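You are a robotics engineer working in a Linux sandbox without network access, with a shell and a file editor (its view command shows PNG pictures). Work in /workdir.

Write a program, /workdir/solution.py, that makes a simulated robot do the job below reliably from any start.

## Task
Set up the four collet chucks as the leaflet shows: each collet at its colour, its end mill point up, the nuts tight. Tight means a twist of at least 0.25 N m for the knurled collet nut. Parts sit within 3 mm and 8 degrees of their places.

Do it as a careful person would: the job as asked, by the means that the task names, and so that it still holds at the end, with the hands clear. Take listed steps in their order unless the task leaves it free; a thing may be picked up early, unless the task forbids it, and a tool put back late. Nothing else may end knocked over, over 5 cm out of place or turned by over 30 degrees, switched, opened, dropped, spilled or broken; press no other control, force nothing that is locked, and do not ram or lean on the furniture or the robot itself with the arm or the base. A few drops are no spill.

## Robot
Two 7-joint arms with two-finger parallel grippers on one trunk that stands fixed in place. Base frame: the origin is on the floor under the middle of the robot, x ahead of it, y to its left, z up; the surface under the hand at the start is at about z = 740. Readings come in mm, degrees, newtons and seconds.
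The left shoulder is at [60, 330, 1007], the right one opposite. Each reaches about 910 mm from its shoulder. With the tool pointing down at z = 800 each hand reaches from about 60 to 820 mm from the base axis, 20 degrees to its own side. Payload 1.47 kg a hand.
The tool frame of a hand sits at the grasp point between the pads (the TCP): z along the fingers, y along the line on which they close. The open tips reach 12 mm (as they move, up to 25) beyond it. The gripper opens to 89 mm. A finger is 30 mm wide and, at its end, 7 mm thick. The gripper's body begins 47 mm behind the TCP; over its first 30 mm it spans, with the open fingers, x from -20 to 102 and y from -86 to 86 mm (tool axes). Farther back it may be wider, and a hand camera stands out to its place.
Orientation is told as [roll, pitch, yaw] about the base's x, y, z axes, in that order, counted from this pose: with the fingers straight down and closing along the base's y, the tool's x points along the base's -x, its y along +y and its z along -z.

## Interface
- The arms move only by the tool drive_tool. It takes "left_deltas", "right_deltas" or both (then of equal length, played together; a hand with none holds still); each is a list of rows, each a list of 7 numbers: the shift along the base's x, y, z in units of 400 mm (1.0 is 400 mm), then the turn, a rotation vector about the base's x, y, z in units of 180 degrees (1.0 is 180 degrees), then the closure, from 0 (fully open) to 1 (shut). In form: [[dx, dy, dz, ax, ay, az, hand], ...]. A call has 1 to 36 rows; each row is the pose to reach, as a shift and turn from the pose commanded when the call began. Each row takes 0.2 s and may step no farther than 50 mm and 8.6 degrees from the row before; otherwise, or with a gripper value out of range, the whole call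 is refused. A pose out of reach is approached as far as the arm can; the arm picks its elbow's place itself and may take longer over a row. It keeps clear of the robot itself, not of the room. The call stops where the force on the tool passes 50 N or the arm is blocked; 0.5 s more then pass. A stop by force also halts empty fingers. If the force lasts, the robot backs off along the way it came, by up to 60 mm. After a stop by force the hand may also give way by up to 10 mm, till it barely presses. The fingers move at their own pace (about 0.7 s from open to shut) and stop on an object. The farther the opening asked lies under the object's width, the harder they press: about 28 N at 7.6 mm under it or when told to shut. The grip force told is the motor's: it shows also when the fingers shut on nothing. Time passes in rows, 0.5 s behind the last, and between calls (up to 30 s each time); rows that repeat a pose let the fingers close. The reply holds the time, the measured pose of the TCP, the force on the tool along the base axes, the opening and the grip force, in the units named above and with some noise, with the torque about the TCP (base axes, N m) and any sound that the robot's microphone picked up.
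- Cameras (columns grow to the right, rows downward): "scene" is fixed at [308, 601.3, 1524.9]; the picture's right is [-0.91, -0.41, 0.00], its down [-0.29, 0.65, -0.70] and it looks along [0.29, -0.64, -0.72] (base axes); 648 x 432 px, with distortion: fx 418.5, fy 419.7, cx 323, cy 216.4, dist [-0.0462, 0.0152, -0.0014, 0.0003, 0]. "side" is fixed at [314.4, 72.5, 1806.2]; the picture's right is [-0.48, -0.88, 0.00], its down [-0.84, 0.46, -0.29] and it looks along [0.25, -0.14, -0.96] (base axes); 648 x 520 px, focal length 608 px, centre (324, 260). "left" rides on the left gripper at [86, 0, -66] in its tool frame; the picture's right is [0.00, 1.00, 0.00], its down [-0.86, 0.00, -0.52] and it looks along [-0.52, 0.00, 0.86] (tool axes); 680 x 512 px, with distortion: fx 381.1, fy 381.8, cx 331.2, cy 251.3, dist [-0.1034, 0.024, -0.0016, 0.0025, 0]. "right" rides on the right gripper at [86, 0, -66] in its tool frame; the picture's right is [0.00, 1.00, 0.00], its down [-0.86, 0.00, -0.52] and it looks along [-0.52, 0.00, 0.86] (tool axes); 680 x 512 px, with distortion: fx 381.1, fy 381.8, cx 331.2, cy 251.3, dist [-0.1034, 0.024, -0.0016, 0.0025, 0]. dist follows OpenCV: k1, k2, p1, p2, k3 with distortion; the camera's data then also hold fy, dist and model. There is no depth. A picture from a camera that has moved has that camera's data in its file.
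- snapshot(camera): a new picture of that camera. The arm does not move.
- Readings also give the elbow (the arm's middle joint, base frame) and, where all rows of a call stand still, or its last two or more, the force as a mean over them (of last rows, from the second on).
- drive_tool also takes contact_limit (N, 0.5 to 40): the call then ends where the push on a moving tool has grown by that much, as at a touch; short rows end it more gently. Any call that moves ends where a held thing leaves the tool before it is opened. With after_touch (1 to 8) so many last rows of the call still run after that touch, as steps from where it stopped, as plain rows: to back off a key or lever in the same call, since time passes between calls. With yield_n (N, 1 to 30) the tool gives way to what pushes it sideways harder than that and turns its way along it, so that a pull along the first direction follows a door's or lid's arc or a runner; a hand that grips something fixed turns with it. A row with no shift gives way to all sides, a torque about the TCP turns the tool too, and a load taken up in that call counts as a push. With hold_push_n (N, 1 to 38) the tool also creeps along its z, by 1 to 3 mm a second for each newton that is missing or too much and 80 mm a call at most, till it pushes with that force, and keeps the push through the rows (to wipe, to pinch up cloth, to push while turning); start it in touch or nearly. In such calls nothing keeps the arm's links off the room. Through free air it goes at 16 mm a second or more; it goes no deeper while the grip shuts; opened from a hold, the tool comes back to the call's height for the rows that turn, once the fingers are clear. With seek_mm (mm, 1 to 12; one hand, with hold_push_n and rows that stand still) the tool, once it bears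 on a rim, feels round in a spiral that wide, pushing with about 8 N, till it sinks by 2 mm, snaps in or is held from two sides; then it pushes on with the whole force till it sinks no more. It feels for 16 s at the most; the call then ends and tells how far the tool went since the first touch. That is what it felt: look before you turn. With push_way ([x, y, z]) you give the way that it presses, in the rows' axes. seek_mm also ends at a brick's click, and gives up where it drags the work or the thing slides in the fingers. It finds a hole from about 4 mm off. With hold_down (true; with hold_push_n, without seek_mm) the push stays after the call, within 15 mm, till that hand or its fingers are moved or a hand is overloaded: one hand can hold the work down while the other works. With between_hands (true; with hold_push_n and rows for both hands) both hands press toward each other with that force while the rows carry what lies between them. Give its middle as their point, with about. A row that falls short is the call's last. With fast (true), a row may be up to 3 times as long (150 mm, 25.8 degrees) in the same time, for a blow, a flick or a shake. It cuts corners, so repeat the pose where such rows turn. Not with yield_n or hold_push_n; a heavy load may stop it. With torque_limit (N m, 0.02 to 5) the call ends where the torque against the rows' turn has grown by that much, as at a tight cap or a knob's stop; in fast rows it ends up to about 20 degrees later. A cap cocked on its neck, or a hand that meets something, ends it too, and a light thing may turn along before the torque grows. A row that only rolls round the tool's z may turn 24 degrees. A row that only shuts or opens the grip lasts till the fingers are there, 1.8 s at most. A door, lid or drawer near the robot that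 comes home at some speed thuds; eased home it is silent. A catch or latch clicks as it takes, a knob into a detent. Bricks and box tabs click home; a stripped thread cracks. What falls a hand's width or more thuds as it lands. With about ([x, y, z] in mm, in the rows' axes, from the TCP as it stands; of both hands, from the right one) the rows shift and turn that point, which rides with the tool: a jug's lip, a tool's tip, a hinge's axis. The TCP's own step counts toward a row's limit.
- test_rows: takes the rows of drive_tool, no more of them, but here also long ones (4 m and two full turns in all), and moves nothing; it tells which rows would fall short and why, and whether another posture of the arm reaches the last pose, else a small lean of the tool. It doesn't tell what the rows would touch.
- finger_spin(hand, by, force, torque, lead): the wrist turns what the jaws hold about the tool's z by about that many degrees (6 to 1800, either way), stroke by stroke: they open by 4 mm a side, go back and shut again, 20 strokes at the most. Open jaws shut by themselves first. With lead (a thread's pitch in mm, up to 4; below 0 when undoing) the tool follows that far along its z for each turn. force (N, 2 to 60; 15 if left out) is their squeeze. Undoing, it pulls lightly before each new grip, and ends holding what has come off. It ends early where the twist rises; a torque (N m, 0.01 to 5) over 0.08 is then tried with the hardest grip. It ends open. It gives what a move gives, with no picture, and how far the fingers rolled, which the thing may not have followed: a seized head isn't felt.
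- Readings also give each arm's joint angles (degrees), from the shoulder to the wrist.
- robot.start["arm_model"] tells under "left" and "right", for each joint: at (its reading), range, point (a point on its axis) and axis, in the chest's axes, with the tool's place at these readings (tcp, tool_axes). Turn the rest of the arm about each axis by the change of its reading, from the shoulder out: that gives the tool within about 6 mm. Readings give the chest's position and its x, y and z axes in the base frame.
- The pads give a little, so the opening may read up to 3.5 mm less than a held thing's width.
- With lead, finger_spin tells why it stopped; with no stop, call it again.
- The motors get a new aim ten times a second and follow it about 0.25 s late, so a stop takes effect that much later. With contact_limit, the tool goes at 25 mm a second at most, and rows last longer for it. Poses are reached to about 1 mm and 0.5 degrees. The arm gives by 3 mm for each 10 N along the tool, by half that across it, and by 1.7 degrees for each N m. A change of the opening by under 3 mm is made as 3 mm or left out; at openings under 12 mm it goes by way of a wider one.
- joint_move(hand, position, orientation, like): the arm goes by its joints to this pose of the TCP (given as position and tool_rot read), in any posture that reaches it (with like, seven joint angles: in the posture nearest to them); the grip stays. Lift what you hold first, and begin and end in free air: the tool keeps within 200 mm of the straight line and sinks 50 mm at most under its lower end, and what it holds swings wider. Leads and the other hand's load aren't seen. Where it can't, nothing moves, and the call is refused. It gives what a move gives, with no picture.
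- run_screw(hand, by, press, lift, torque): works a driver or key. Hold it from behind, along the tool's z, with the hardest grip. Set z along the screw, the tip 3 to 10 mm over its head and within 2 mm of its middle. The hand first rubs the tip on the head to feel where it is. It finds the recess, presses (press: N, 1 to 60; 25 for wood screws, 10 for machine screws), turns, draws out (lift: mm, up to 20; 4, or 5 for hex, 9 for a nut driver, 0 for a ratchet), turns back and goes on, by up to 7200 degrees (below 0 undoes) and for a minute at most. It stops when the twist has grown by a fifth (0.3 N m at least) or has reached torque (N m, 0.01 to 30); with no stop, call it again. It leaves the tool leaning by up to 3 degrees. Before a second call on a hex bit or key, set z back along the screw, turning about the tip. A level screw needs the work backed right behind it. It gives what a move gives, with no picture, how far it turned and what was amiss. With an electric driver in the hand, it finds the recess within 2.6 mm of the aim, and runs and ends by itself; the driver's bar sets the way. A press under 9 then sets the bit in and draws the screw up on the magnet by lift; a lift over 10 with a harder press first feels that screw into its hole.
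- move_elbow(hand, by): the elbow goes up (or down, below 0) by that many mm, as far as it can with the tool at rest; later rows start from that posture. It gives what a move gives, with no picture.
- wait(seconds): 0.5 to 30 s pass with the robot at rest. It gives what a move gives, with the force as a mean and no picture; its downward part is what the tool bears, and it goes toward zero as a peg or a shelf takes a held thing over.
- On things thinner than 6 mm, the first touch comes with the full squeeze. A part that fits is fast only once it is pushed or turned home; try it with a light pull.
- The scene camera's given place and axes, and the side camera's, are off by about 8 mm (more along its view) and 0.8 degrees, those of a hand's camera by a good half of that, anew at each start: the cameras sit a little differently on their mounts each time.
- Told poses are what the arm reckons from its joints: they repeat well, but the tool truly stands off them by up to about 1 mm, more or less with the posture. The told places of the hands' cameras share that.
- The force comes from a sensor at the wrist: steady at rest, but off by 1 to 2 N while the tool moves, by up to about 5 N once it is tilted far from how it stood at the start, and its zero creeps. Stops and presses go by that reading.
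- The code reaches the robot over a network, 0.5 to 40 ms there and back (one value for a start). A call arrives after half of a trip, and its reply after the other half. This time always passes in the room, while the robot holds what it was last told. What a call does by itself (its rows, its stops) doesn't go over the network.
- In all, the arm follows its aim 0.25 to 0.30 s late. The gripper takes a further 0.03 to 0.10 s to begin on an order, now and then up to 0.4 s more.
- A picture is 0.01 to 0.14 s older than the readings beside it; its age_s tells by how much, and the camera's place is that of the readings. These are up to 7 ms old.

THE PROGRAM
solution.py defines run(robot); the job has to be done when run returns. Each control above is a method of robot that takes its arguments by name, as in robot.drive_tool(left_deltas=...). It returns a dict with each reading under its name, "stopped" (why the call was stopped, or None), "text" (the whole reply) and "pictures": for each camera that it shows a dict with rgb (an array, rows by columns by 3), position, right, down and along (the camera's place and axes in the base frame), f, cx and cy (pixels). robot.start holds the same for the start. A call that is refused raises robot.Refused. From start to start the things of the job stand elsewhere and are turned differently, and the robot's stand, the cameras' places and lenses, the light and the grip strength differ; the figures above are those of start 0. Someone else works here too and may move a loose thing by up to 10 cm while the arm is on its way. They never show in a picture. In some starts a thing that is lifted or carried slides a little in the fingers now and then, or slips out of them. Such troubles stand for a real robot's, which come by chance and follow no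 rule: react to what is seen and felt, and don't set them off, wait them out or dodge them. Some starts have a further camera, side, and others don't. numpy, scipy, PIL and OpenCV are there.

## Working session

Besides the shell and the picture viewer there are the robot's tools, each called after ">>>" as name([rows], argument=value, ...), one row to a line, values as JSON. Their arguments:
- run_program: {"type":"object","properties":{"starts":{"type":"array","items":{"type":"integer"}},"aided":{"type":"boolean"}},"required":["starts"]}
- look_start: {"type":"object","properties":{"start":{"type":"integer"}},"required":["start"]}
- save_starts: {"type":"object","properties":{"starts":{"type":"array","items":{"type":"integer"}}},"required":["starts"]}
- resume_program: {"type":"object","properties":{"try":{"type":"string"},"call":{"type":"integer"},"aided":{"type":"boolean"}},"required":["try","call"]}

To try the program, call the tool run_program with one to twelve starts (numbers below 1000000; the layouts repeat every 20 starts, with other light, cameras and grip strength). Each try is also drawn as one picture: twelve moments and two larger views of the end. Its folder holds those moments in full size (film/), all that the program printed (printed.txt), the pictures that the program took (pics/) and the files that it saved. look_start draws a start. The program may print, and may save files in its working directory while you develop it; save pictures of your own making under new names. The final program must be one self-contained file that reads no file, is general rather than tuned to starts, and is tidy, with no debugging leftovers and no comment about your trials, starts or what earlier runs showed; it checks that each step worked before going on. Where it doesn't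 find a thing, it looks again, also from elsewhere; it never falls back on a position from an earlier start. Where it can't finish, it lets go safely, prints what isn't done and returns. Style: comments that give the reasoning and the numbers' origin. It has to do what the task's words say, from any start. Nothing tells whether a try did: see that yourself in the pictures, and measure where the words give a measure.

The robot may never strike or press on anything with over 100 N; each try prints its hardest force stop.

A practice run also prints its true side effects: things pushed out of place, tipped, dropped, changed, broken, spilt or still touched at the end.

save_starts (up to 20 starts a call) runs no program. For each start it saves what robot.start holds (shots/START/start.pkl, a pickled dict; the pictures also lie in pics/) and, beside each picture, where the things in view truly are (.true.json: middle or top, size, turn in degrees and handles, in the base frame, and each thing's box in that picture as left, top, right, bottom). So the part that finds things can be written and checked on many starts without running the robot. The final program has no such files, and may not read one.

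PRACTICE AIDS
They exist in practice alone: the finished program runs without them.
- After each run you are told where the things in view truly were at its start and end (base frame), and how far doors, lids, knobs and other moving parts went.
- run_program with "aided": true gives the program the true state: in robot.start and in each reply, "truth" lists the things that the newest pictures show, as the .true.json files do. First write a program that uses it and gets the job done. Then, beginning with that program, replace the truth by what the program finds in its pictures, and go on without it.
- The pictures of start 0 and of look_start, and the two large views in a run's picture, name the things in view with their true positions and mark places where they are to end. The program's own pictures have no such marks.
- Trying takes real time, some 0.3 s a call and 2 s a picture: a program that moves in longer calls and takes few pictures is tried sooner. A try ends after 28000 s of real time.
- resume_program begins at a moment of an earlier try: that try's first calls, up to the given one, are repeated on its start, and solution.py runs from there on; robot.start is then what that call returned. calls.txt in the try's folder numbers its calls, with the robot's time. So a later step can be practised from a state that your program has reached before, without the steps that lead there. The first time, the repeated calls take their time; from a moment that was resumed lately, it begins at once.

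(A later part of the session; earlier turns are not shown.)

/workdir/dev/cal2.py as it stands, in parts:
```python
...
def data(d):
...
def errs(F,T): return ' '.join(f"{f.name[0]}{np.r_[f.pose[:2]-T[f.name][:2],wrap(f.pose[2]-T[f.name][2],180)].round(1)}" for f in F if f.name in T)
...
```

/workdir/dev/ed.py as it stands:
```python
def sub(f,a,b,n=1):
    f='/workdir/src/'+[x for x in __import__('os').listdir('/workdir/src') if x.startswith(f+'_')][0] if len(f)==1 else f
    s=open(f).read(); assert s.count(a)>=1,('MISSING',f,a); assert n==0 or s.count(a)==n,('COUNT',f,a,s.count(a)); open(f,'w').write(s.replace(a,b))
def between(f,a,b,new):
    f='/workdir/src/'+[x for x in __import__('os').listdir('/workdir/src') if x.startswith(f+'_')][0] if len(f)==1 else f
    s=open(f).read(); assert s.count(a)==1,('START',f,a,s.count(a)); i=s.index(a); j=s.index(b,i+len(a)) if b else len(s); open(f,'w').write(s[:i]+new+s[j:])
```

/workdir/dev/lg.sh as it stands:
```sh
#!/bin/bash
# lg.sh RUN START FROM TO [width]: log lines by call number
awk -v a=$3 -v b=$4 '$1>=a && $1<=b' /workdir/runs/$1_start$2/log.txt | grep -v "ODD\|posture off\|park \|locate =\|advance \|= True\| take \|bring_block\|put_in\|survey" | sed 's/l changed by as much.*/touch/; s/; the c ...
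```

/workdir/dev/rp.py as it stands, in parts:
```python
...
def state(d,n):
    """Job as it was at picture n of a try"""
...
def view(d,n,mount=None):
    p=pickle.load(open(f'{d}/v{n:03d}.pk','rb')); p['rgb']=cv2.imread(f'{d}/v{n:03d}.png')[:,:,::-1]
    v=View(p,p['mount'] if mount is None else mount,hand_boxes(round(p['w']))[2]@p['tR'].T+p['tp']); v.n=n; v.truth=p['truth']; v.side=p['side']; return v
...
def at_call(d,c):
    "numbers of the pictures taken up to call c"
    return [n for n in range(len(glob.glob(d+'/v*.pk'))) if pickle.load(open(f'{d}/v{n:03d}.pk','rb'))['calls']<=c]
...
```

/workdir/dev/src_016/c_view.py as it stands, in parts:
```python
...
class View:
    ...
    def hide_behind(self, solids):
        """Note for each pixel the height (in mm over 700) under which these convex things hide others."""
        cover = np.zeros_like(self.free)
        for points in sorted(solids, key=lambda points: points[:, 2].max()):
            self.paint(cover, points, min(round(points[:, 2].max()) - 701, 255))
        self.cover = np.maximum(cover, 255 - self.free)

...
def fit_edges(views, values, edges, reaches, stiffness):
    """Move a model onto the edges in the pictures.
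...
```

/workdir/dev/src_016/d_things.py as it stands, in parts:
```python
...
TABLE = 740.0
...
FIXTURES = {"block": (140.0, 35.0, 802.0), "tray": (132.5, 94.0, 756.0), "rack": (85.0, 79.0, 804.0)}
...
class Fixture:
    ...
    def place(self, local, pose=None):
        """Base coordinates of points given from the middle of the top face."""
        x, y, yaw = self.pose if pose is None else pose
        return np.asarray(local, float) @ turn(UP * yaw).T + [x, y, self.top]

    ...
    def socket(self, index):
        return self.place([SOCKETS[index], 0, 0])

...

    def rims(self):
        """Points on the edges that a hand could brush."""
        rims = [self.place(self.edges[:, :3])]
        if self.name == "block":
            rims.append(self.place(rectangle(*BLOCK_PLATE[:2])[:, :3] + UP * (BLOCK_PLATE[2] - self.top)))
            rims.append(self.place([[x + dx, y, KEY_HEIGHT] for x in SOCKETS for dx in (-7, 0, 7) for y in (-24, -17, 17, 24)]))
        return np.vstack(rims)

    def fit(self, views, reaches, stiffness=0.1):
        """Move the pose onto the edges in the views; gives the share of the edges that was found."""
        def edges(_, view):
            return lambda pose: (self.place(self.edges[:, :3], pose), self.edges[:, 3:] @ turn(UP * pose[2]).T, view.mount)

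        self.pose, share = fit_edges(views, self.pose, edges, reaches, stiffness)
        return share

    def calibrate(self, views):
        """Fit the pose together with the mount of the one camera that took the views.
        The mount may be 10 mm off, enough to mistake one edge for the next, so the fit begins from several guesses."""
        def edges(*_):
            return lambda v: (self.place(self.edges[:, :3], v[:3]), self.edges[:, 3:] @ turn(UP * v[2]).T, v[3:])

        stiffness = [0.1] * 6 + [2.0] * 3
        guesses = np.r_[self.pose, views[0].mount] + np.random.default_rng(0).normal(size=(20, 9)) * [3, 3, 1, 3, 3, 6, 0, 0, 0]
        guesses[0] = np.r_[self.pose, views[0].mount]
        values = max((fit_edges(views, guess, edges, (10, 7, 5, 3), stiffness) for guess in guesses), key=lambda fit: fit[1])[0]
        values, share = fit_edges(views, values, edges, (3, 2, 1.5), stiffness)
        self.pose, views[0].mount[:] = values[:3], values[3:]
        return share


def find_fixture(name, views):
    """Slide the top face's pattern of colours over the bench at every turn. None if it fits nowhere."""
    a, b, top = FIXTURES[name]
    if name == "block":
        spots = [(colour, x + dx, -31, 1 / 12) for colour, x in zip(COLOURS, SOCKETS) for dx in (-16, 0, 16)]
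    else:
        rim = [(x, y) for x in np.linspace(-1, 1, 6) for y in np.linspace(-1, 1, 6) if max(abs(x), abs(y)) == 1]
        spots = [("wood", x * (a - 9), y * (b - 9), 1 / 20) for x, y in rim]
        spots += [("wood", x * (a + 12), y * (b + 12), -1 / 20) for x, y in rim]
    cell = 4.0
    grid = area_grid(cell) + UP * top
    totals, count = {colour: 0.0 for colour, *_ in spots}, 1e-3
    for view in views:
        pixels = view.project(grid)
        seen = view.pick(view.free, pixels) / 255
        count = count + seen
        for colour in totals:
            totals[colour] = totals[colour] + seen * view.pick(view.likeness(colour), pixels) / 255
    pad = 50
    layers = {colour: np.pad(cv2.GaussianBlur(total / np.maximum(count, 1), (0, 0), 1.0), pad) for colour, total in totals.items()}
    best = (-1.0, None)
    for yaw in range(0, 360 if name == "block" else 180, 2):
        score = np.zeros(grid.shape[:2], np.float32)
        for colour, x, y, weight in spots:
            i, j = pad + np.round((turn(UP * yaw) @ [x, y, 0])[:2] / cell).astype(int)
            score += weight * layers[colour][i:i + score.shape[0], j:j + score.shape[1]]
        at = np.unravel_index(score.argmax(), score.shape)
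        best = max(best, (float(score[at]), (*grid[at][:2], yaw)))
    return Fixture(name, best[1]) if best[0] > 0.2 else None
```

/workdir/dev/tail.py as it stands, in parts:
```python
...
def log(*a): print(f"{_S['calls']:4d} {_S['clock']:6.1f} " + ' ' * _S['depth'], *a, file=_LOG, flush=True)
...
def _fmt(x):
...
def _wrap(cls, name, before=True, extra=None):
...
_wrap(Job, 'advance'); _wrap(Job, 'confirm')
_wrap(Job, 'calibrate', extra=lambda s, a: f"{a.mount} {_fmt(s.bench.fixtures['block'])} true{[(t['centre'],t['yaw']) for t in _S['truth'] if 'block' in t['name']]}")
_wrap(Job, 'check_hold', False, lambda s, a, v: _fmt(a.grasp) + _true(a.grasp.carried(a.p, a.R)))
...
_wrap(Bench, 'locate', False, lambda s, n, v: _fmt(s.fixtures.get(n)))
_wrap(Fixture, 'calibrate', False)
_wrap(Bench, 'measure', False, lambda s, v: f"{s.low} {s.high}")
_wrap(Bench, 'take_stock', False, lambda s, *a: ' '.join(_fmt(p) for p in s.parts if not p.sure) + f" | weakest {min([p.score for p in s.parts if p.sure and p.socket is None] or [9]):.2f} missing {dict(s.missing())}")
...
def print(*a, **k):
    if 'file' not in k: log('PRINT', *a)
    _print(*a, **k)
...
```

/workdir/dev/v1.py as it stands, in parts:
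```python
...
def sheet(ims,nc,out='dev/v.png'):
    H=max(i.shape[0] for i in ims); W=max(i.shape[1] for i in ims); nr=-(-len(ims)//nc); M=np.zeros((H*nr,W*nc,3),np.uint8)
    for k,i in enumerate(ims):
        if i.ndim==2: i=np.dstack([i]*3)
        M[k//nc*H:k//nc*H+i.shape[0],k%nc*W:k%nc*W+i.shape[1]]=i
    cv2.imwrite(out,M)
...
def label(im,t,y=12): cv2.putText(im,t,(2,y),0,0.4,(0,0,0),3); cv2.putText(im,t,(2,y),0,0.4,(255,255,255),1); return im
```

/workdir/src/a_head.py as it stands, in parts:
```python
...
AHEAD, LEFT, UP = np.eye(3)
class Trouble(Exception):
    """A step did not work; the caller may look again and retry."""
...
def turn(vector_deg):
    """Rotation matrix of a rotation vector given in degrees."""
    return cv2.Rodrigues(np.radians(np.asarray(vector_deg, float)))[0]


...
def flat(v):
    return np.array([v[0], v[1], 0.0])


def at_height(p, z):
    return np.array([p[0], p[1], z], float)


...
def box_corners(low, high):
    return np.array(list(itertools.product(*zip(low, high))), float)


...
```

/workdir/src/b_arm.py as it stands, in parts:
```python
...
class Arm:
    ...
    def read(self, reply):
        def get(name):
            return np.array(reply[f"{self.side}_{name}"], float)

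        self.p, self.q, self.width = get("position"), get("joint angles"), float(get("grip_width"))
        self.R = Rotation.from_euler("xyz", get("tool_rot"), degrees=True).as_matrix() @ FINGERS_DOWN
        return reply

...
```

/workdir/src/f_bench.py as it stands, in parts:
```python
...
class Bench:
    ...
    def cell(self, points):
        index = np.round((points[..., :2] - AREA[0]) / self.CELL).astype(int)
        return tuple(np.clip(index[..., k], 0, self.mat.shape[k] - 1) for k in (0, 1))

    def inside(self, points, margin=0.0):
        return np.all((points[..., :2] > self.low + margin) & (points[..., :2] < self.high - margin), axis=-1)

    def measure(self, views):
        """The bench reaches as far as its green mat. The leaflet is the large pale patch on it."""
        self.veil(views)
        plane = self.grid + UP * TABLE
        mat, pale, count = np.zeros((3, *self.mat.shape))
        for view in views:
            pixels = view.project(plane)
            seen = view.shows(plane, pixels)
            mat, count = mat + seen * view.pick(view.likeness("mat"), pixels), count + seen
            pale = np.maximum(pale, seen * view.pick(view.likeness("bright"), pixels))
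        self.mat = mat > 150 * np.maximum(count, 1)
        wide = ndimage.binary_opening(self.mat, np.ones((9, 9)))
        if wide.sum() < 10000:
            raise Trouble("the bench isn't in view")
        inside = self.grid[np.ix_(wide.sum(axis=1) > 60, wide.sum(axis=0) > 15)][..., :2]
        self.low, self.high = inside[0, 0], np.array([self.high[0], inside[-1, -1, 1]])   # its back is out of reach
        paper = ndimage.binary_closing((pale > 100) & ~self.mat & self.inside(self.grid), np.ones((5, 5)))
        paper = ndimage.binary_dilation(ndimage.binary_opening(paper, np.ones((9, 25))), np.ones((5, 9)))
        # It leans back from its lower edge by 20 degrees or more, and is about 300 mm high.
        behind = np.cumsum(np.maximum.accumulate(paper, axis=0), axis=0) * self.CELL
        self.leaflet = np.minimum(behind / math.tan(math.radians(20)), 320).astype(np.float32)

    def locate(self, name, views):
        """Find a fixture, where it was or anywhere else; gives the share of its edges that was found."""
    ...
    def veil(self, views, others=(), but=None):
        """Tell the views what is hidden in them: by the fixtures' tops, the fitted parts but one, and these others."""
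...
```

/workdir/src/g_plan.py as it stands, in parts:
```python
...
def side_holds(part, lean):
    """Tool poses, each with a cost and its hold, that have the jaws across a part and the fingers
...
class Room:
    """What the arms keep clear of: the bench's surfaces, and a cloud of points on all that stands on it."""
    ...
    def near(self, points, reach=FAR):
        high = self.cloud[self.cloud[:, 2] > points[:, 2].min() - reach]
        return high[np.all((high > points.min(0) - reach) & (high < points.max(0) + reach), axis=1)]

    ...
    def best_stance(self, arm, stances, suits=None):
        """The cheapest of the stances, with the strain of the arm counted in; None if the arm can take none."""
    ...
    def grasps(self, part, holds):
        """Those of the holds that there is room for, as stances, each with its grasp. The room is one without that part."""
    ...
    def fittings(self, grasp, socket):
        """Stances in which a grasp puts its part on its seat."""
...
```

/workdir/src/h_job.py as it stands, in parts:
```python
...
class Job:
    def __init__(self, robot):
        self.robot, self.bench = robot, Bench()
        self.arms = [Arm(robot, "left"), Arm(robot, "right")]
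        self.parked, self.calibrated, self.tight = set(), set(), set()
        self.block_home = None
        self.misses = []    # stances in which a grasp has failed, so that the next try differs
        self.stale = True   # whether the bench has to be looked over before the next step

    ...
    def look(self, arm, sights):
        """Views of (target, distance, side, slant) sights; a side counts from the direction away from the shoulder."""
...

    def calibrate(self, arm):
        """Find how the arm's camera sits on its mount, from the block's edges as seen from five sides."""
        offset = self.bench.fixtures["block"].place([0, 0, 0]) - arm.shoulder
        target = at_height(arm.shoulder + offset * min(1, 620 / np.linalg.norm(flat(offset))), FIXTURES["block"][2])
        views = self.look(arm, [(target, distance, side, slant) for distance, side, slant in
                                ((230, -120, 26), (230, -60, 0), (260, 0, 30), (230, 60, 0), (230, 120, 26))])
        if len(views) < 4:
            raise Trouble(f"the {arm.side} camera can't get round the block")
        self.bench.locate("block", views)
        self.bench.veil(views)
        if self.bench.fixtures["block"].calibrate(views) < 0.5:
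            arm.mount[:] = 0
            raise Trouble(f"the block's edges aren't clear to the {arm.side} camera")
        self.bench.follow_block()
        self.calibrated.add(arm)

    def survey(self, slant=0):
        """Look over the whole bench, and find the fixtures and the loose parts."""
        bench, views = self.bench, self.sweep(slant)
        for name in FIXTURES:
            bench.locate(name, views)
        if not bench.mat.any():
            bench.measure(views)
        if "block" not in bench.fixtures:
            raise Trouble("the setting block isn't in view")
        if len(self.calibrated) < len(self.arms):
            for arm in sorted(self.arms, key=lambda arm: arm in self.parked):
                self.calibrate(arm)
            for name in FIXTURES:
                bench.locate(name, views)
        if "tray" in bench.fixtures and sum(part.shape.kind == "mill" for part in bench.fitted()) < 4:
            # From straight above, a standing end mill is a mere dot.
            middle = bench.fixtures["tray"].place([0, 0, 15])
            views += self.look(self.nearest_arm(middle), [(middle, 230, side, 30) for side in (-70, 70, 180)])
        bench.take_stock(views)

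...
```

```bash
cd /workdir && cat dev/ed.py && python3 - <<'E'
exec(open('dev/ed.py').read())
between('d','''    def fit(self, views, reaches, stiffness=0.1):''','''def find_fixture(name, views):''','''    def outline(self, pose):
        """Points and tangents on its edges, were it at this pose."""
        return self.place(self.edges[:, :3], pose), self.edges[:, 3:] @ turn(UP * pose[2]).T

    def fit(self, views, reaches, stiffness=0.1):
        """Move the pose onto the edges in the views; gives the share of the edges that was found."""
        self.pose, share = fit_edges(views, self.pose, lambda _, view: lambda pose: (*self.outline(pose), view.mount), reaches, stiffness)
        return share


def calibrate(fixtures, mounts, views):
    """Fit the fixtures' poses together with the mounts of the cameras that took the views; gives the share of edges found.
    Only with the fixtures all over the pictures does a camera's roll show apart from their yaw."""
    first = 3 * len(fixtures)
    stiffness = [0.1] * first + [0.3, 0.3, 0.3, 3, 3, 3] * len(mounts)

    def edges(_, view):
        k = first + 6 * [mount is view.mount for mount in mounts].index(True)
        return lambda v: (*map(np.vstack, zip(*map(Fixture.outline, fixtures, v[:first].reshape(-1, 3)))), v[k:k + 6])

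    values = np.concatenate([*(fixture.pose for fixture in fixtures), *mounts])
    # A mount may be 10 mm off, enough to mistake one edge for the next, so each is tried from several guesses.
    for k, mount in enumerate(mounts):
        own = [view for view in views if view.mount is mount]
        guesses = np.tile(values, (9, 1))
        guesses[1:, first + 6 * k:first + 6 * k + 3] += box_corners((-4, -4, -5), (4, 4, 5))
        values = max((fit_edges(own, guess, edges, (10, 7, 5, 3), stiffness) for guess in guesses), key=lambda fit: fit[1])[0]
    values, share = fit_edges(views, values, edges, (6, 4, 3, 2, 2), stiffness)
    for fixture, pose in zip(fixtures, values[:first].reshape(-1, 3)):
        fixture.pose = pose
    for mount, found in zip(mounts, values[first:].reshape(-1, 6)):
        mount[:] = found
    return share


''')
E
cat > dev/cal3.py <<'E'
exec(open('/workdir/dev/cal2.py').read().split("if __name__")[0])
np.set_printoptions(precision=1,suppress=True,linewidth=200)
for d in sys.argv[1:]:
    V,M,F,T,cs=data(d); B=Bench()
    for m in M.values(): m[:]=0
    t=time.time()
    sw=[v for v in V if v.n not in cs[0][1]+cs[1][1]]
    for n in FIXTURES: B.locate(n,sw)
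    F=list(B.fixtures.values()); B.veil(V); t=time.time()
    s=calibrate(F,list(M.values()),V); print(d[5:],'%.2f %.0fs'%(s,time.time()-t),len(F),errs(F,T),M['left'],M['right'])
E
python3 dev/cal3.py runs/014_start1 runs/015_* runs/016_* runs/018_* | sed 's/  */ /g; s/\[ /[/g'
```

```text
def sub(f,a,b,n=1):
    f='/workdir/src/'+[x for x in __import__('os').listdir('/workdir/src') if x.startswith(f+'_')][0] if len(f)==1 else f
    s=open(f).read(); assert s.count(a)>=1,('MISSING',f,a); assert n==0 or s.count(a)==n,('COUNT',f,a,s.count(a)); open(f,'w').write(s.replace(a,b))
def between(f,a,b,new):
    f='/workdir/src/'+[x for x in __import__('os').listdir('/workdir/src') if x.startswith(f+'_')][0] if len(f)==1 else f
    s=open(f).read(); assert s.count(a)==1,('START',f,a,s.count(a)); i=s.index(a); j=s.index(b,i+len(a)) if b else len(s); open(f,'w').write(s[:i]+new+s[j:])Traceback (most recent call last):
  File "/workdir/dev/cal3.py", line 1, in <module>
    exec(open('/workdir/dev/cal2.py').read().split("if __name__")[0])
    ~~~~^^^^^^^^^^^^^^^^^^^^^^^^^^^^^^^^^^^^^^^^^^^^^^^^^^^^^^^^^^^^^
  File "<string>", line 1
    exec(open('/workdir/dev/cal1.py').read().split("
                                                   ^
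SyntaxError: unterminated string literal (detected at line 1)
```

```bash
cd /workdir && sed -i '1s/.*/_s=open("\/workdir\/dev\/cal1.py").read(); exec(_s[:_s.rindex("if __na")])/' dev/cal2.py && sed -i '1s/.*/_s=open("\/workdir\/dev\/cal2.py").read(); exec(_s[:_s.rindex("if __na")])/' dev/cal3.py && python3 dev/cal3.py runs/014_start1 runs/015_* runs/016_* runs/018_* | sed 's/  */ /g; s/\[ /[/g'
```

```text
014_start1 0.85 3s 3 b[-0.4 0.2 -0.4] [-1.8 8. -2.3 -0.1 -0. -0.1] [-1.5 -2.2 -2.5 -0.4 0.1 -0.2]
015_start1 0.90 3s 3 b[-0.1 0.5 -0.3] [-2. 7.8 -2.2 -0.2 -0.1 -0.1] [-1. -2.5 -2.2 -0.4 -0. -0.2]
015_start3 0.85 3s 3 b[-0.1 -0.1 0.2] [3.5 3.6 0.3 -0.5 -0.2 0. ] [-6.4 -4. 2.1 -0.1 -0.1 -0.2]
016_start11 0.83 3s 3 b[0.2 0.6 0.6] [1.3 -2.5 1.3 0.5 -0.3 -0.3] [3. -3.7 0.9 -0.1 -0.3 0. ]
016_start12 0.82 3s 3 b[1. 0.1 -0.4] [-0.4 6.4 -8. 0. 0.1 -0.1] [0.2 -0.9 -3.4 0.2 0.3 0.2]
016_start13 0.80 3s 3 b[0.2 -0.6 -0.4] [0.3 -0.5 2.8 -0. -0.6 0.4] [1.5 -7.5 4. 0.3 -0.1 -0.3]
016_start18 0.77 3s 3 b[0.1 0.3 0.4] [-1.7 2.9 4.9 -0.1 -0.1 0.3] [5.2 -1.4 4.8 -0.2 -0.1 -0.1]
016_start19 0.84 3s 3 b[0.1 -0.1 -0.2] [2. -1.8 -5. 0.2 -0.4 0. ] [-0.3 -1.8 3.7 -0.4 -0.1 0.5]
016_start4 0.84 3s 3 b[-0. 0.1 0.2] [-0.5 1.2 4. 0.1 0. 0.3] [-2.7 1.9 5.5 -0.1 0.2 0. ]
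016_start6 0.81 3s 3 b[0.2 -0.4 -0.5] [2.8 -2.2 -2.9 -0.5 0.5 -0. ] [3.4 -0.6 -6.8 -0.1 0.1 0.2]
016_start7 0.79 3s 3 b[-1. -0.2 -0.1] [4.2 -0.8 -3.7 -0.4 -0.2 0.1] [1.3 -0.8 0.9 -0.1 -0.3 -0.1]
018_start10 0.86 3s 3 b[0.8 -0.3 -0.3] [-1.3 -0.2 3.5 -0.4 0.2 0.5] [2.4 3.3 4.3 -0.1 -0.2 0.6]
018_start12 0.80 3s 3 b[1.1 0.1 -0.4] [-0.5 6.3 -8.1 0. 0.1 -0.1] [0.5 -0.7 -3.6 0.2 0.2 0.2]
018_start15 0.73 3s 3 b[0.3 -0.1 0.6] [1.5 1.4 -3.9 0.6 -0.1 0. ] [-3.4 0.4 -2.3 0.3 0.6 -0.2]
018_start18 0.76 3s 3 b[0.1 0.3 0.4] [-2. 3.1 4.2 -0.2 -0. 0.3] [4.7 -1.3 4.8 -0.1 0. -0.2]
018_start19 0.83 3s 3 b[0.3 0. -0.1] [1.8 -1.5 -4.9 0.3 -0.4 -0. ] [-0.8 -2.4 3.8 -0.5 -0. 0.4]
018_start2 0.81 3s 3 b[0.2 -0.4 0.2] [3.3 -3.7 -0.9 0. 0.2 0.7] [2.2 -5.9 -4.2 -0.1 -0.3 -0. ]
018_start4 0.81 3s 3 b[0.1 0.3 0.2] [-0.2 1. 4.1 0.1 -0. 0.3] [-1.5 0.8 5.9 -0.3 0. 0.1]
018_start6 0.71 3s 3 b[0.2 -0.6 -0.6] [3.3 -1.9 -2.9 -0.4 0.4 0. ] [3.9 0.1 -6.7 0. 0. 0.2]
```

```bash
cd /workdir && python3 - <<'E'
exec(open('dev/ed.py').read())
between('h','''    def calibrate(self, arm):''','''    def survey(self, slant=0):''','''    def calibrate(self, views):
        """Find how the cameras sit on their mounts, from these views and from more of the block, taken from five sides."""
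        bench, views = self.bench, list(views)
        for arm in sorted(self.arms, key=lambda arm: arm in self.parked):
            offset = bench.fixtures["block"].place([0, 0, 0]) - arm.shoulder
            target = at_height(arm.shoulder + offset * min(1, 620 / np.linalg.norm(flat(offset))), FIXTURES["block"][2])
            views += self.look(arm, [(target, distance, side, slant) for distance, side, slant in
                                     ((230, -120, 26), (230, -60, 0), (260, 0, 30), (230, 60, 0), (230, 120, 26))])
        bench.veil(views)
        if calibrate(list(bench.fixtures.values()), [arm.mount for arm in self.arms], views) < 0.5:   # 0.7 to 0.9 is usual
            for arm in self.arms:
                arm.mount[:] = 0
            raise Trouble("the cameras don't agree on the block, the tray and the rack")
        self.calibrated = True

''')
sub('h','''        if len(self.calibrated) < len(self.arms):
            for arm in sorted(self.arms, key=lambda arm: arm in self.parked):
                self.calibrate(arm)
            for name in FIXTURES:
                bench.locate(name, views)
''','''        if not self.calibrated:
            self.calibrate(views)
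''')
sub('h','''        self.parked, self.calibrated, self.tight = set(), set(), set()
        self.block_home = None
''','''        self.parked, self.tight = set(), set()
        self.calibrated, self.block_home = False, None
''')
sub('dev/tail.py','''_wrap(Job, 'calibrate', extra=lambda s, a: f"{a.mount} {_fmt(s.bench.fixtures['block'])}''','''_wrap(Job, 'calibrate', extra=lambda s, a: f"{[a.mount for a in s.arms]} {_fmt(s.bench.fixtures['block'])}''')
sub('dev/tail.py','''_wrap(Fixture, 'calibrate', False)
''','''_cal = calibrate
def calibrate(*a):
    r = _cal(*a); log(f'calibrate = {r:.2f}'); return r
''')
E
dev/lg.sh 018 2 0 260 200 | grep -v "track\|lastlook" | head -70
```

```text
39 measure [252 -660] [950 552] 
39 calibrate right
54 calibrate = 0.93 
54 [3.4 -6.9 -3.9 -0.2 -0.6 -0.3] block[593.3 -4.3 348.5] true[([593.0, -4.0, 774.0], -12.0)] cpu1.9
54 calibrate left
67 calibrate = 0.95 
67 [3.7 -6.4 0.1 -0.5 0.2 1.4] block[592.6 -4.6 347.7] true[([593.0, -4.0, 774.0], -12.0)] cpu1.4
76 take_stock <nut [580.5 -254.2 767 ] t0 s0.82> <nut [492.6 -407.8 751 ] t0 s0.82> <nut [578.7 -354.8 767 ] t0 s0.80> <nut [565.1 -567.6 751 ] t0 s0.80> <yellow collet [747.8 -556 757 ] t0 s0.75> <ch
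76 plan <chuck [663.2 178.9 808 ] t0 s0.70!> 0
76 plan <chuck [659.9 257.5 808 ] t0 s0.69!> 0
76 plan <chuck [578.8 253.1 808 ] t0 s0.66!> 0
76 inspect <chuck [473.1 209.2 792 ] t0 s0.66>
87 take_stock <nut [580.5 -254.2 767 ] t0 s0.82> <nut [492.6 -407.8 751 ] t0 s0.82> <nut [578.7 -354.8 767 ] t0 s0.80> <nut [565.1 -567.6 751 ] t0 s0.80> <yellow collet [747.8 -556 757 ] t0 s0.75> <ch
87 plan <chuck [663.2 178.9 808 ] t0 s0.70!> 0
87 plan <chuck [659.9 257.5 808 ] t0 s0.69!> 0
87 plan <chuck [578.8 253.1 808 ] t0 s0.66!> 0
87 plan <chuck [472.4 209.7 790.2] t0 s0.62!> 0
87 plan <chuck [663.2 178.9 808 ] t0 s0.70!> None
87 = (left [c2.2 [663.2 178.9 850.6] z[0 0 -10] q[-8 36 30 82 -19 67 58]] G(chuck foot[0 0 94.6] ax[0 0 -57.3] o52)) cpu14.5
93 close_on w31.7 off[-0.1 0.4 -0.3] 
94 set_down left
99 drive_tool {'contact_limit': 6.0} [364.0, -124.7, 834.8] F [-0.2, -1.1, -3.0] M [-0.02, 0.03, -0.01] w 31.7 touch
101 let_go = <chuck [363.7 -124.5 792.5] t0 s0.00> 
101 plan <chuck [663 255.9 808 ] t0 s0.69!> 0
101 plan <chuck [582 251.7 808 ] t0 s0.66!> 0
101 plan <chuck [472.4 209.7 790.2] t0 s0.62!> 0
101 inspect <chuck [363.7 -124.5 792.5] t0 s0.00>
111 take_stock <nut [580.5 -254.2 767 ] t0 s0.82> <nut [492.6 -407.8 751 ] t0 s0.82> <nut [578.7 -354.8 767 ] t0 s0.80> <nut [565.1 -567.6 751 ] t0 s0.80> <yellow collet [747.8 -556 757 ] t0 s0.75> <c
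111 plan <chuck [663 255.9 808 ] t0 s0.69!> 0
111 plan <chuck [582 251.7 808 ] t0 s0.66!> 0
111 plan <chuck [364.2 -122.9 792 ] t0 s0.61!> 0
111 plan <chuck [472.4 209.7 790.2] t0 s0.62!> 0
111 plan <chuck [663 255.9 808 ] t0 s0.69!> None
111 = (left [c0.4 [663 255.9 850.6] z[0 0 -10] q[7 30 0 87 0 63 -65]] G(chuck foot[0 0 94.6] ax[0 0 -57.3] o52)) cpu3.5
120 close_on w31.2 off[-0.3 0.4 0.7] 
121 set_down left
126 drive_tool {'contact_limit': 6.0} [348.1, 44.1, 835.5] F [0.2, -0.6, -3.1] M [0.1, 0.04, 0.0] w 31.2 touch
128 let_go = <chuck [348.1 43.6 792.2] t0 s0.00> 
128 plan <chuck [579.1 252 808 ] t0 s0.66!> 0
128 plan <chuck [364.2 -122.9 792 ] t0 s0.61!> 0
128 plan <chuck [472.4 209.7 790.2] t0 s0.62!> 0
128 inspect <chuck [348.1 43.6 792.2] t0 s0.00>
136 take_stock <nut [580.5 -254.2 767 ] t0 s0.82> <nut [492.6 -407.8 751 ] t0 s0.82> <nut [578.7 -354.8 767 ] t0 s0.80> <nut [565.1 -567.6 751 ] t0 s0.80> <yellow collet [747.8 -556 757 ] t0 s0.75> <c
136 plan <chuck [579.1 252 808 ] t0 s0.66!> 0
136 plan <chuck [364.2 -122.9 792 ] t0 s0.61!> 0
136 plan <chuck [348.6 49.1 792 ] t0 s0.58!> 0
136 plan <chuck [472.4 209.7 790.2] t0 s0.62!> 0
136 plan <chuck [579.1 252 808 ] t0 s0.66!> None
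136 = (left [c0.4 [579.1 252 850.6] z[0 0 -10] q[9 14 0 110 0 55 27]] G(chuck foot[0 0 94.6] ax[0 0 -57.3] o52)) cpu3.3
143 close_on w31.2 off[0.1 0.1 0.4] 
144 set_down left
149 drive_tool {'contact_limit': 6.0} [492.4, -152.8, 835.4] F [0.8, -0.8, -3.6] M [0.01, -0.01, 0.01] w 31.2 touch
151 let_go = <chuck [492.2 -152.7 792.4] t0 s0.00> 
151 plan <chuck [364.2 -122.9 792 ] t0 s0.61!> 0
151 plan <chuck [348.6 49.1 792 ] t0 s0.58!> 0
151 plan <chuck [472.4 209.7 790.2] t0 s0.62!> 0
151 inspect <chuck [492.2 -152.7 792.4] t0 s0.00>
165 take_stock <nut [580.5 -254.2 767 ] t0 s0.82> <nut [492.6 -407.8 751 ] t0 s0.82> <nut [578.7 -354.8 767 ] t0 s0.80> <nut [565.1 -567.6 751 ] t0 s0.80> <yellow collet [747.8 -556 757 ] t0 s0.75> <c
165 plan <chuck [364.2 -122.9 792 ] t0 s0.61!> 0
165 plan <chuck [348.6 49.1 792 ] t0 s0.58!> 0
165 plan <chuck [493.6 -149.8 792 ] t0 s0.60!> 0
165 plan <chuck [472.4 209.7 790.2] t0 s0.62!> 0
165 plan <chuck [364.2 -122.9 792 ] t0 s0.61!> None
165 = (left [c0.3 [364.2 -122.9 834.6] z[0 0 -10] q[56 19 0 106 0 55 -60]] G(chuck foot[0 0 94.6] ax[0 0 -57.3] o52)) cpu3.9
174 close_on w31.7 off[-0 0.4 0.6] 
175 set_down left
177 drive_tool {'contact_limit': 6.0} [364.2, -123.6, 835.0] F [0.5, -0.3, -5.0] M [0.06, 0.06, 0.01] w 31.7 touch
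179 let_go = <chuck [363.9 -123.9 791.8] t0 s0.00> 
179 plan <chuck [348.6 49.1 792 ] t0 s0.58!> 0
179 plan <chuck [493.6 -149.8 792 ] t0 s0.60!> 0
```

```bash
cd /workdir && cat > dev/t2.py <<'E'
exec(open('/workdir/dev/rp.py').read())
d='runs/018_start2'; n=at_call(d,87)[-1]; J,B,a,p=state(d,n); print(n,B.fixtures['block'].pose,[B.fixtures['block'].socket(k) for k in range(4)], B.low,B.high)
part=[q for q in B.parts if q.name=='chuck'][0]; room=Room(B,part)
st,g=room.grasps(part,side_holds(part,0))[0]
F=room.fittings(g,0); print(len(F))
for arm in J.arms: print(room.best_stance(arm,F))
s=np.array([*B.fixtures['block'].socket(0)])
c=room.cloud; near=c[(np.linalg.norm(c[:,:2]-s[:2],axis=1)<120)&(c[:,2]>812)]; print(len(near),near.min(0) if len(near) else '',near.max(0) if len(near) else '')
im=np.dstack([B.mat*120,np.clip(B.leaflet,0,255),B.leaflet>0]).astype(np.uint8); im[B.leaflet>0,2]=200
sheet([cv2.resize(im[::-1,::-1],None,fx=3,fy=3,interpolation=cv2.INTER_NEAREST)]+[cv2.resize(cv2.imread(f'{d}/v{k:03d}.png'),None,fx=.8,fy=.8) for k in (0,)],2)
E
python3 dev/t2.py
```

```text
29 [592.77  -4.1  348.15] [array([490.01,  17.46, 802.  ]), array([558.52,   3.09, 802.  ]), array([627.02, -11.29, 802.  ]), array([695.53, -25.66, 802.  ])] [ 252. -660.] [950. 552.]
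0
None
None
410 [468.   -48.   816.93] [ 608.   84. 1060.]
```

View /workdir/dev/v.png

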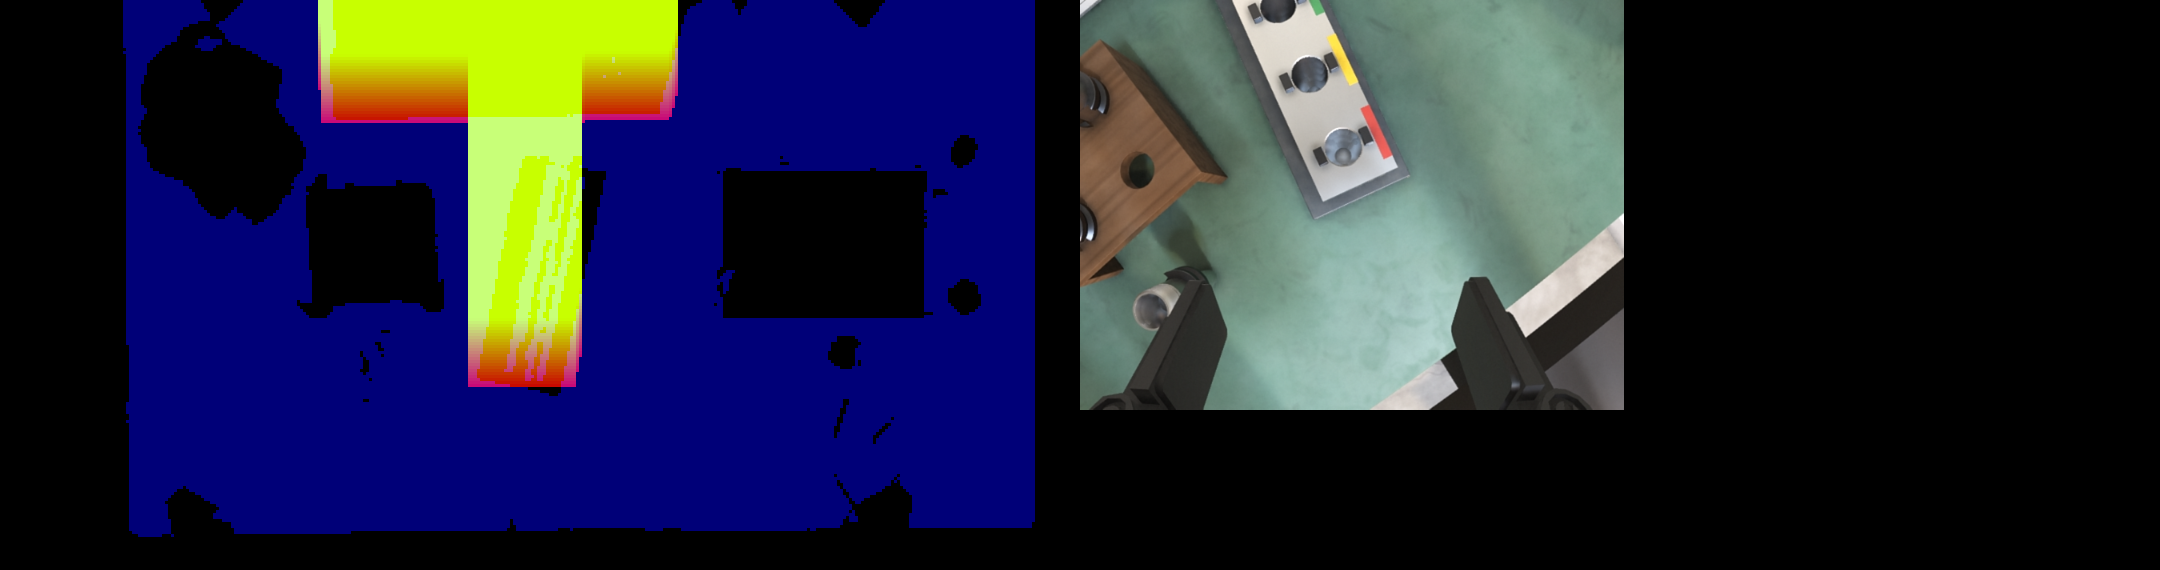

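```bash
cd /workdir && python3 - <<'E'
exec(open('dev/ed.py').read())
sub('f','''        self.veil(views)
        plane = self.grid + UP * TABLE
        mat, pale, count = np.zeros((3, *self.mat.shape))
        for view in views:
''','''        plane = self.grid + UP * TABLE
        mat, pale, count = np.zeros((3, *self.mat.shape))
        for view in views:
            view.hide_behind([fixture.box(25) for fixture in self.fixtures.values()])
''')
sub('f','''        paper = ndimage.binary_dilation(ndimage.binary_opening(paper, np.ones((9, 25))), np.ones((5, 9)))
''','''        patches = ndimage.label(ndimage.binary_opening(paper, np.ones((9, 25))))[0]
        paper = ndimage.binary_dilation(patches == 1 + np.bincount(patches.ravel(), minlength=2)[1:].argmax(), np.ones((5, 9)))
''')
sub('d','''    def rims(self):''','''    def box(self, margin):
        """The corners of a box round it, down to the bench."""
        a, b = self.length + margin, self.width + margin
        return self.place(box_corners((-a, -b, TABLE - self.top), (a, b, 0)))

    def rims(self):''')
sub('h','''        if not self.calibrated:
            self.calibrate(views)
''','''        if not self.calibrated:
            self.calibrate(views)
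            bench.measure(views)
''')
E
cat > dev/t3.py <<'E'
_s=open("/workdir/dev/cal2.py").read(); exec(_s[:_s.rindex("if __na")])
ims=[]
for d in sys.argv[1:]:
    V,M,F,T,cs=data(d); B=Bench()
    for m in M.values(): m[:]=0
    sw=[v for v in V if v.n not in cs[0][1]+cs[1][1]]
    for n in FIXTURES: B.locate(n,sw)
    B.measure(sw); l0=B.leaflet>0; b0=(B.low,B.high)
    B.veil(V); calibrate(list(B.fixtures.values()),list(M.values()),V); B.measure(sw); print(d,*b0,B.low,B.high)
    im=np.dstack([B.mat*120,l0*200,(B.leaflet>0)*200]).astype(np.uint8)
    for f in B.fixtures.values(): im[B.cell(f.rims())]=255
    ims.append(label(im[::-1,::-1].copy(),d[5:]))
sheet(ims,4)
E
python3 dev/t3.py runs/015_* runs/016_* runs/018_*
```

```text
runs/015_start1 [ 256. -516.] [950. 704.] [ 252. -516.] [950. 700.]
runs/015_start3 [ 256. -520.] [950. 704.] [ 252. -520.] [950. 696.]
runs/016_start11 [ 248. -664.] [950. 544.] [ 252. -668.] [950. 548.]
runs/016_start12 [ 260. -512.] [950. 696.] [ 252. -516.] [950. 696.]
runs/016_start13 [ 200. -564.] [950. 648.] [ 204. -568.] [950. 648.]
runs/016_start18 [ 248. -664.] [950. 556.] [ 252. -664.] [950. 552.]
runs/016_start19 [ 252. -572.] [950. 644.] [ 252. -568.] [950. 648.]
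runs/016_start4 [ 252. -520.] [950. 700.] [ 252. -516.] [950. 696.]
runs/016_start6 [ 300. -512.] [950. 700.] [ 300. -516.] [950. 696.]
runs/016_start7 [ 252. -620.] [950. 600.] [ 252. -616.] [950. 600.]
runs/018_start10 [ 204. -624.] [950. 600.] [ 204. -616.] [950. 596.]
runs/018_start12 [ 260. -512.] [950. 696.] [ 252. -516.] [950. 696.]
runs/018_start15 [ 252. -516.] [950. 692.] [ 252. -520.] [950. 696.]
runs/018_start18 [ 248. -664.] [950. 552.] [ 252. -668.] [950. 548.]
runs/018_start19 [ 252. -572.] [950. 644.] [ 252. -568.] [950. 648.]
runs/018_start2 [ 252. -660.] [950. 552.] [ 252. -668.] [950. 548.]
runs/018_start4 [ 252. -520.] [950. 700.] [ 252. -516.] [950. 696.]
runs/018_start6 [ 300. -512.] [950. 700.] [ 304. -516.] [950. 696.]
```

View /workdir/dev/v.png

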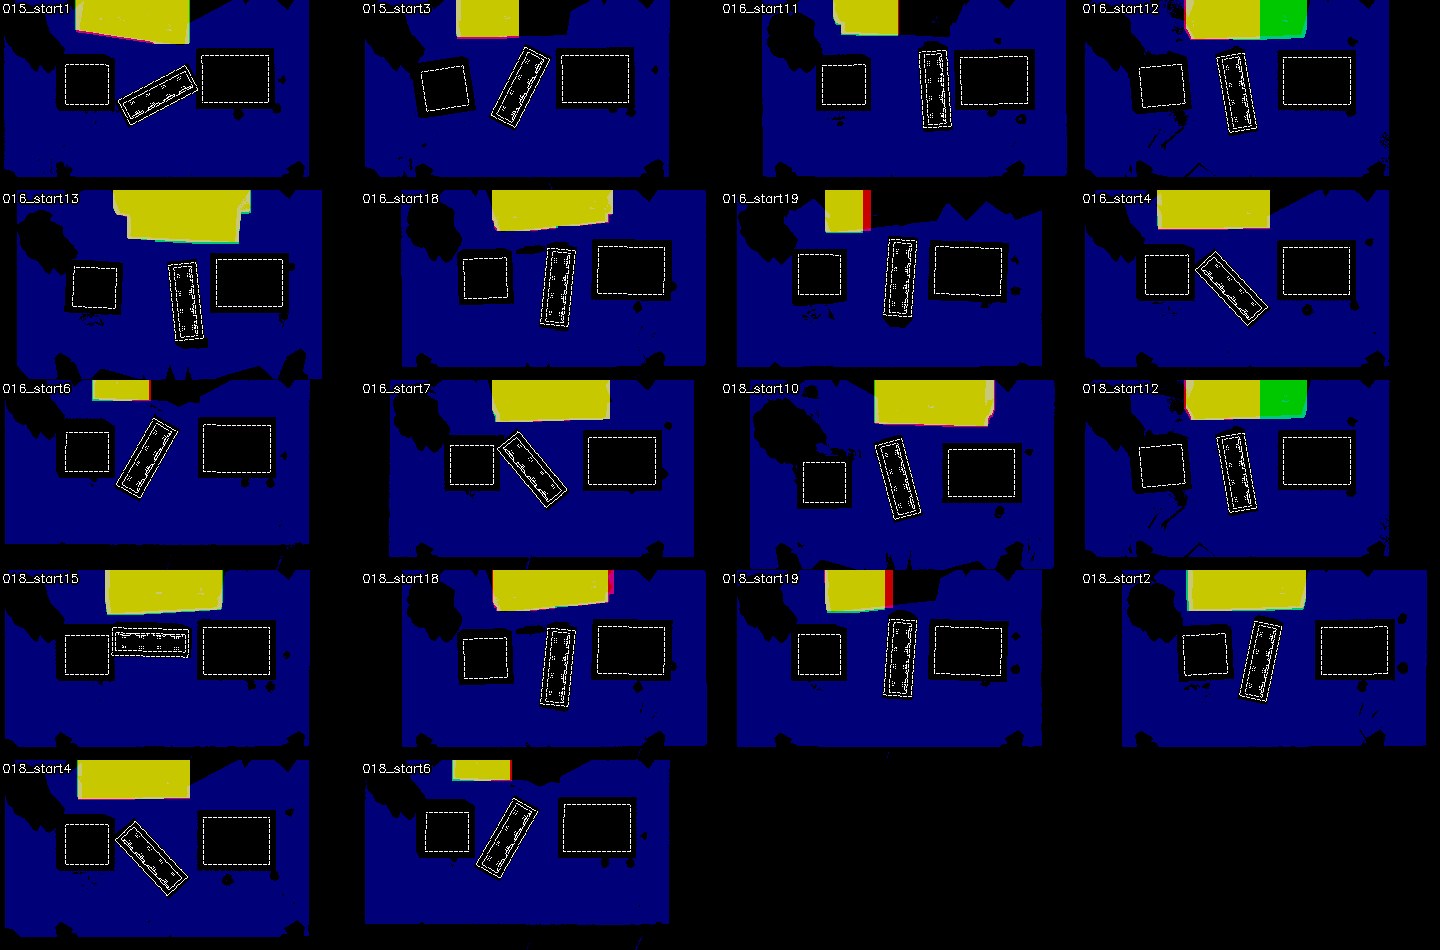

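```bash
cd /workdir && python3 - <<'E'
exec(open('dev/ed.py').read())
sub('f','''        paper = ndimage.binary_closing((pale > 100) & ~self.mat & self.inside(self.grid), np.ones((5, 5)))
        patches = ndimage.label(ndimage.binary_opening(paper, np.ones((9, 25))))[0]
        paper = ndimage.binary_dilation(patches == 1 + np.bincount(patches.ravel(), minlength=2)[1:].argmax(), np.ones((5, 9)))
''','''        paper = ndimage.binary_closing((pale > 100) & ~self.mat & self.inside(self.grid), np.ones((5, 11)))   # over its print
        paper = ndimage.binary_dilation(ndimage.binary_opening(paper, np.ones((9, 25))), np.ones((5, 9)))
''')
E
python3 dev/t3.py runs/015_* runs/016_* runs/018_* >/dev/null
```

```text
(no output)
```

View /workdir/dev/v.png

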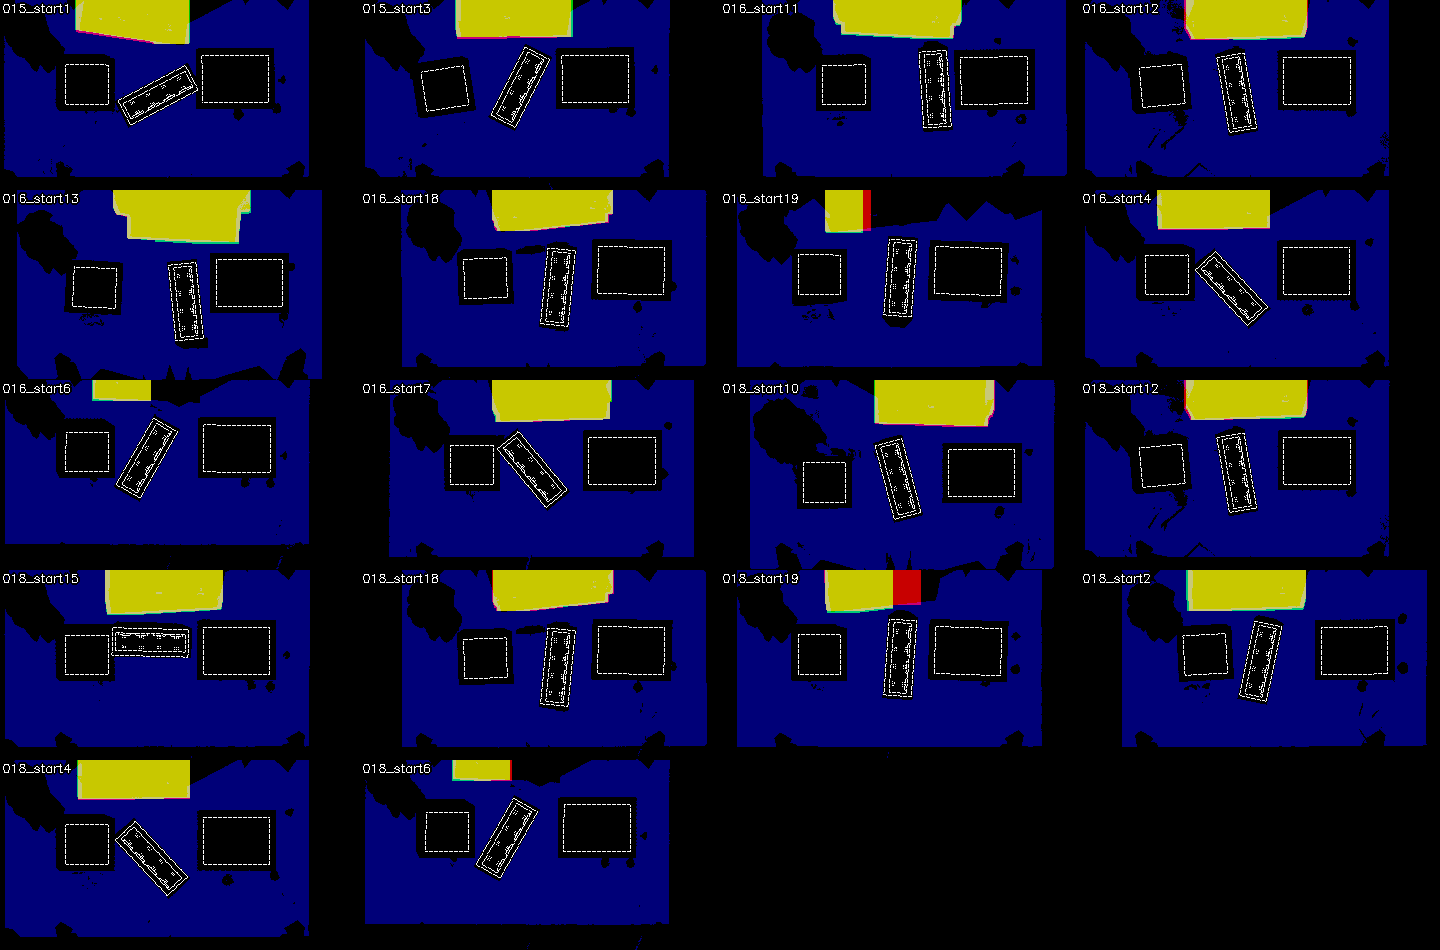

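```bash
cd /workdir && python3 - <<'E'
exec(open('dev/ed.py').read())
sub('h','''            self.calibrate(views)
            bench.measure(views)
''','''            self.calibrate(views)
''')
sub('h','''        self.calibrated = True
''','''        bench.measure(views)
        self.calibrated = True
''')
E
sed -i 's/list(M.values()),V); B.measure(sw)/list(M.values()),V); B.measure(V)/' dev/t3.py; python3 dev/t3.py runs/016_start{19,6,13,18} runs/018_start{19,6,2,15}
```

```text
runs/016_start19 [ 252. -572.] [950. 644.] [ 252. -568.] [950. 648.]
runs/016_start6 [ 300. -512.] [950. 700.] [ 300. -516.] [950. 696.]
runs/016_start13 [ 200. -564.] [950. 648.] [ 200. -568.] [950. 648.]
runs/016_start18 [ 248. -664.] [950. 556.] [ 252. -664.] [950. 552.]
runs/018_start19 [ 252. -572.] [950. 644.] [ 252. -568.] [950. 648.]
runs/018_start6 [ 300. -512.] [950. 700.] [ 300. -516.] [950. 696.]
runs/018_start2 [ 252. -660.] [950. 552.] [ 252. -664.] [950. 548.]
runs/018_start15 [ 252. -516.] [950. 692.] [ 252. -520.] [950. 696.]
```

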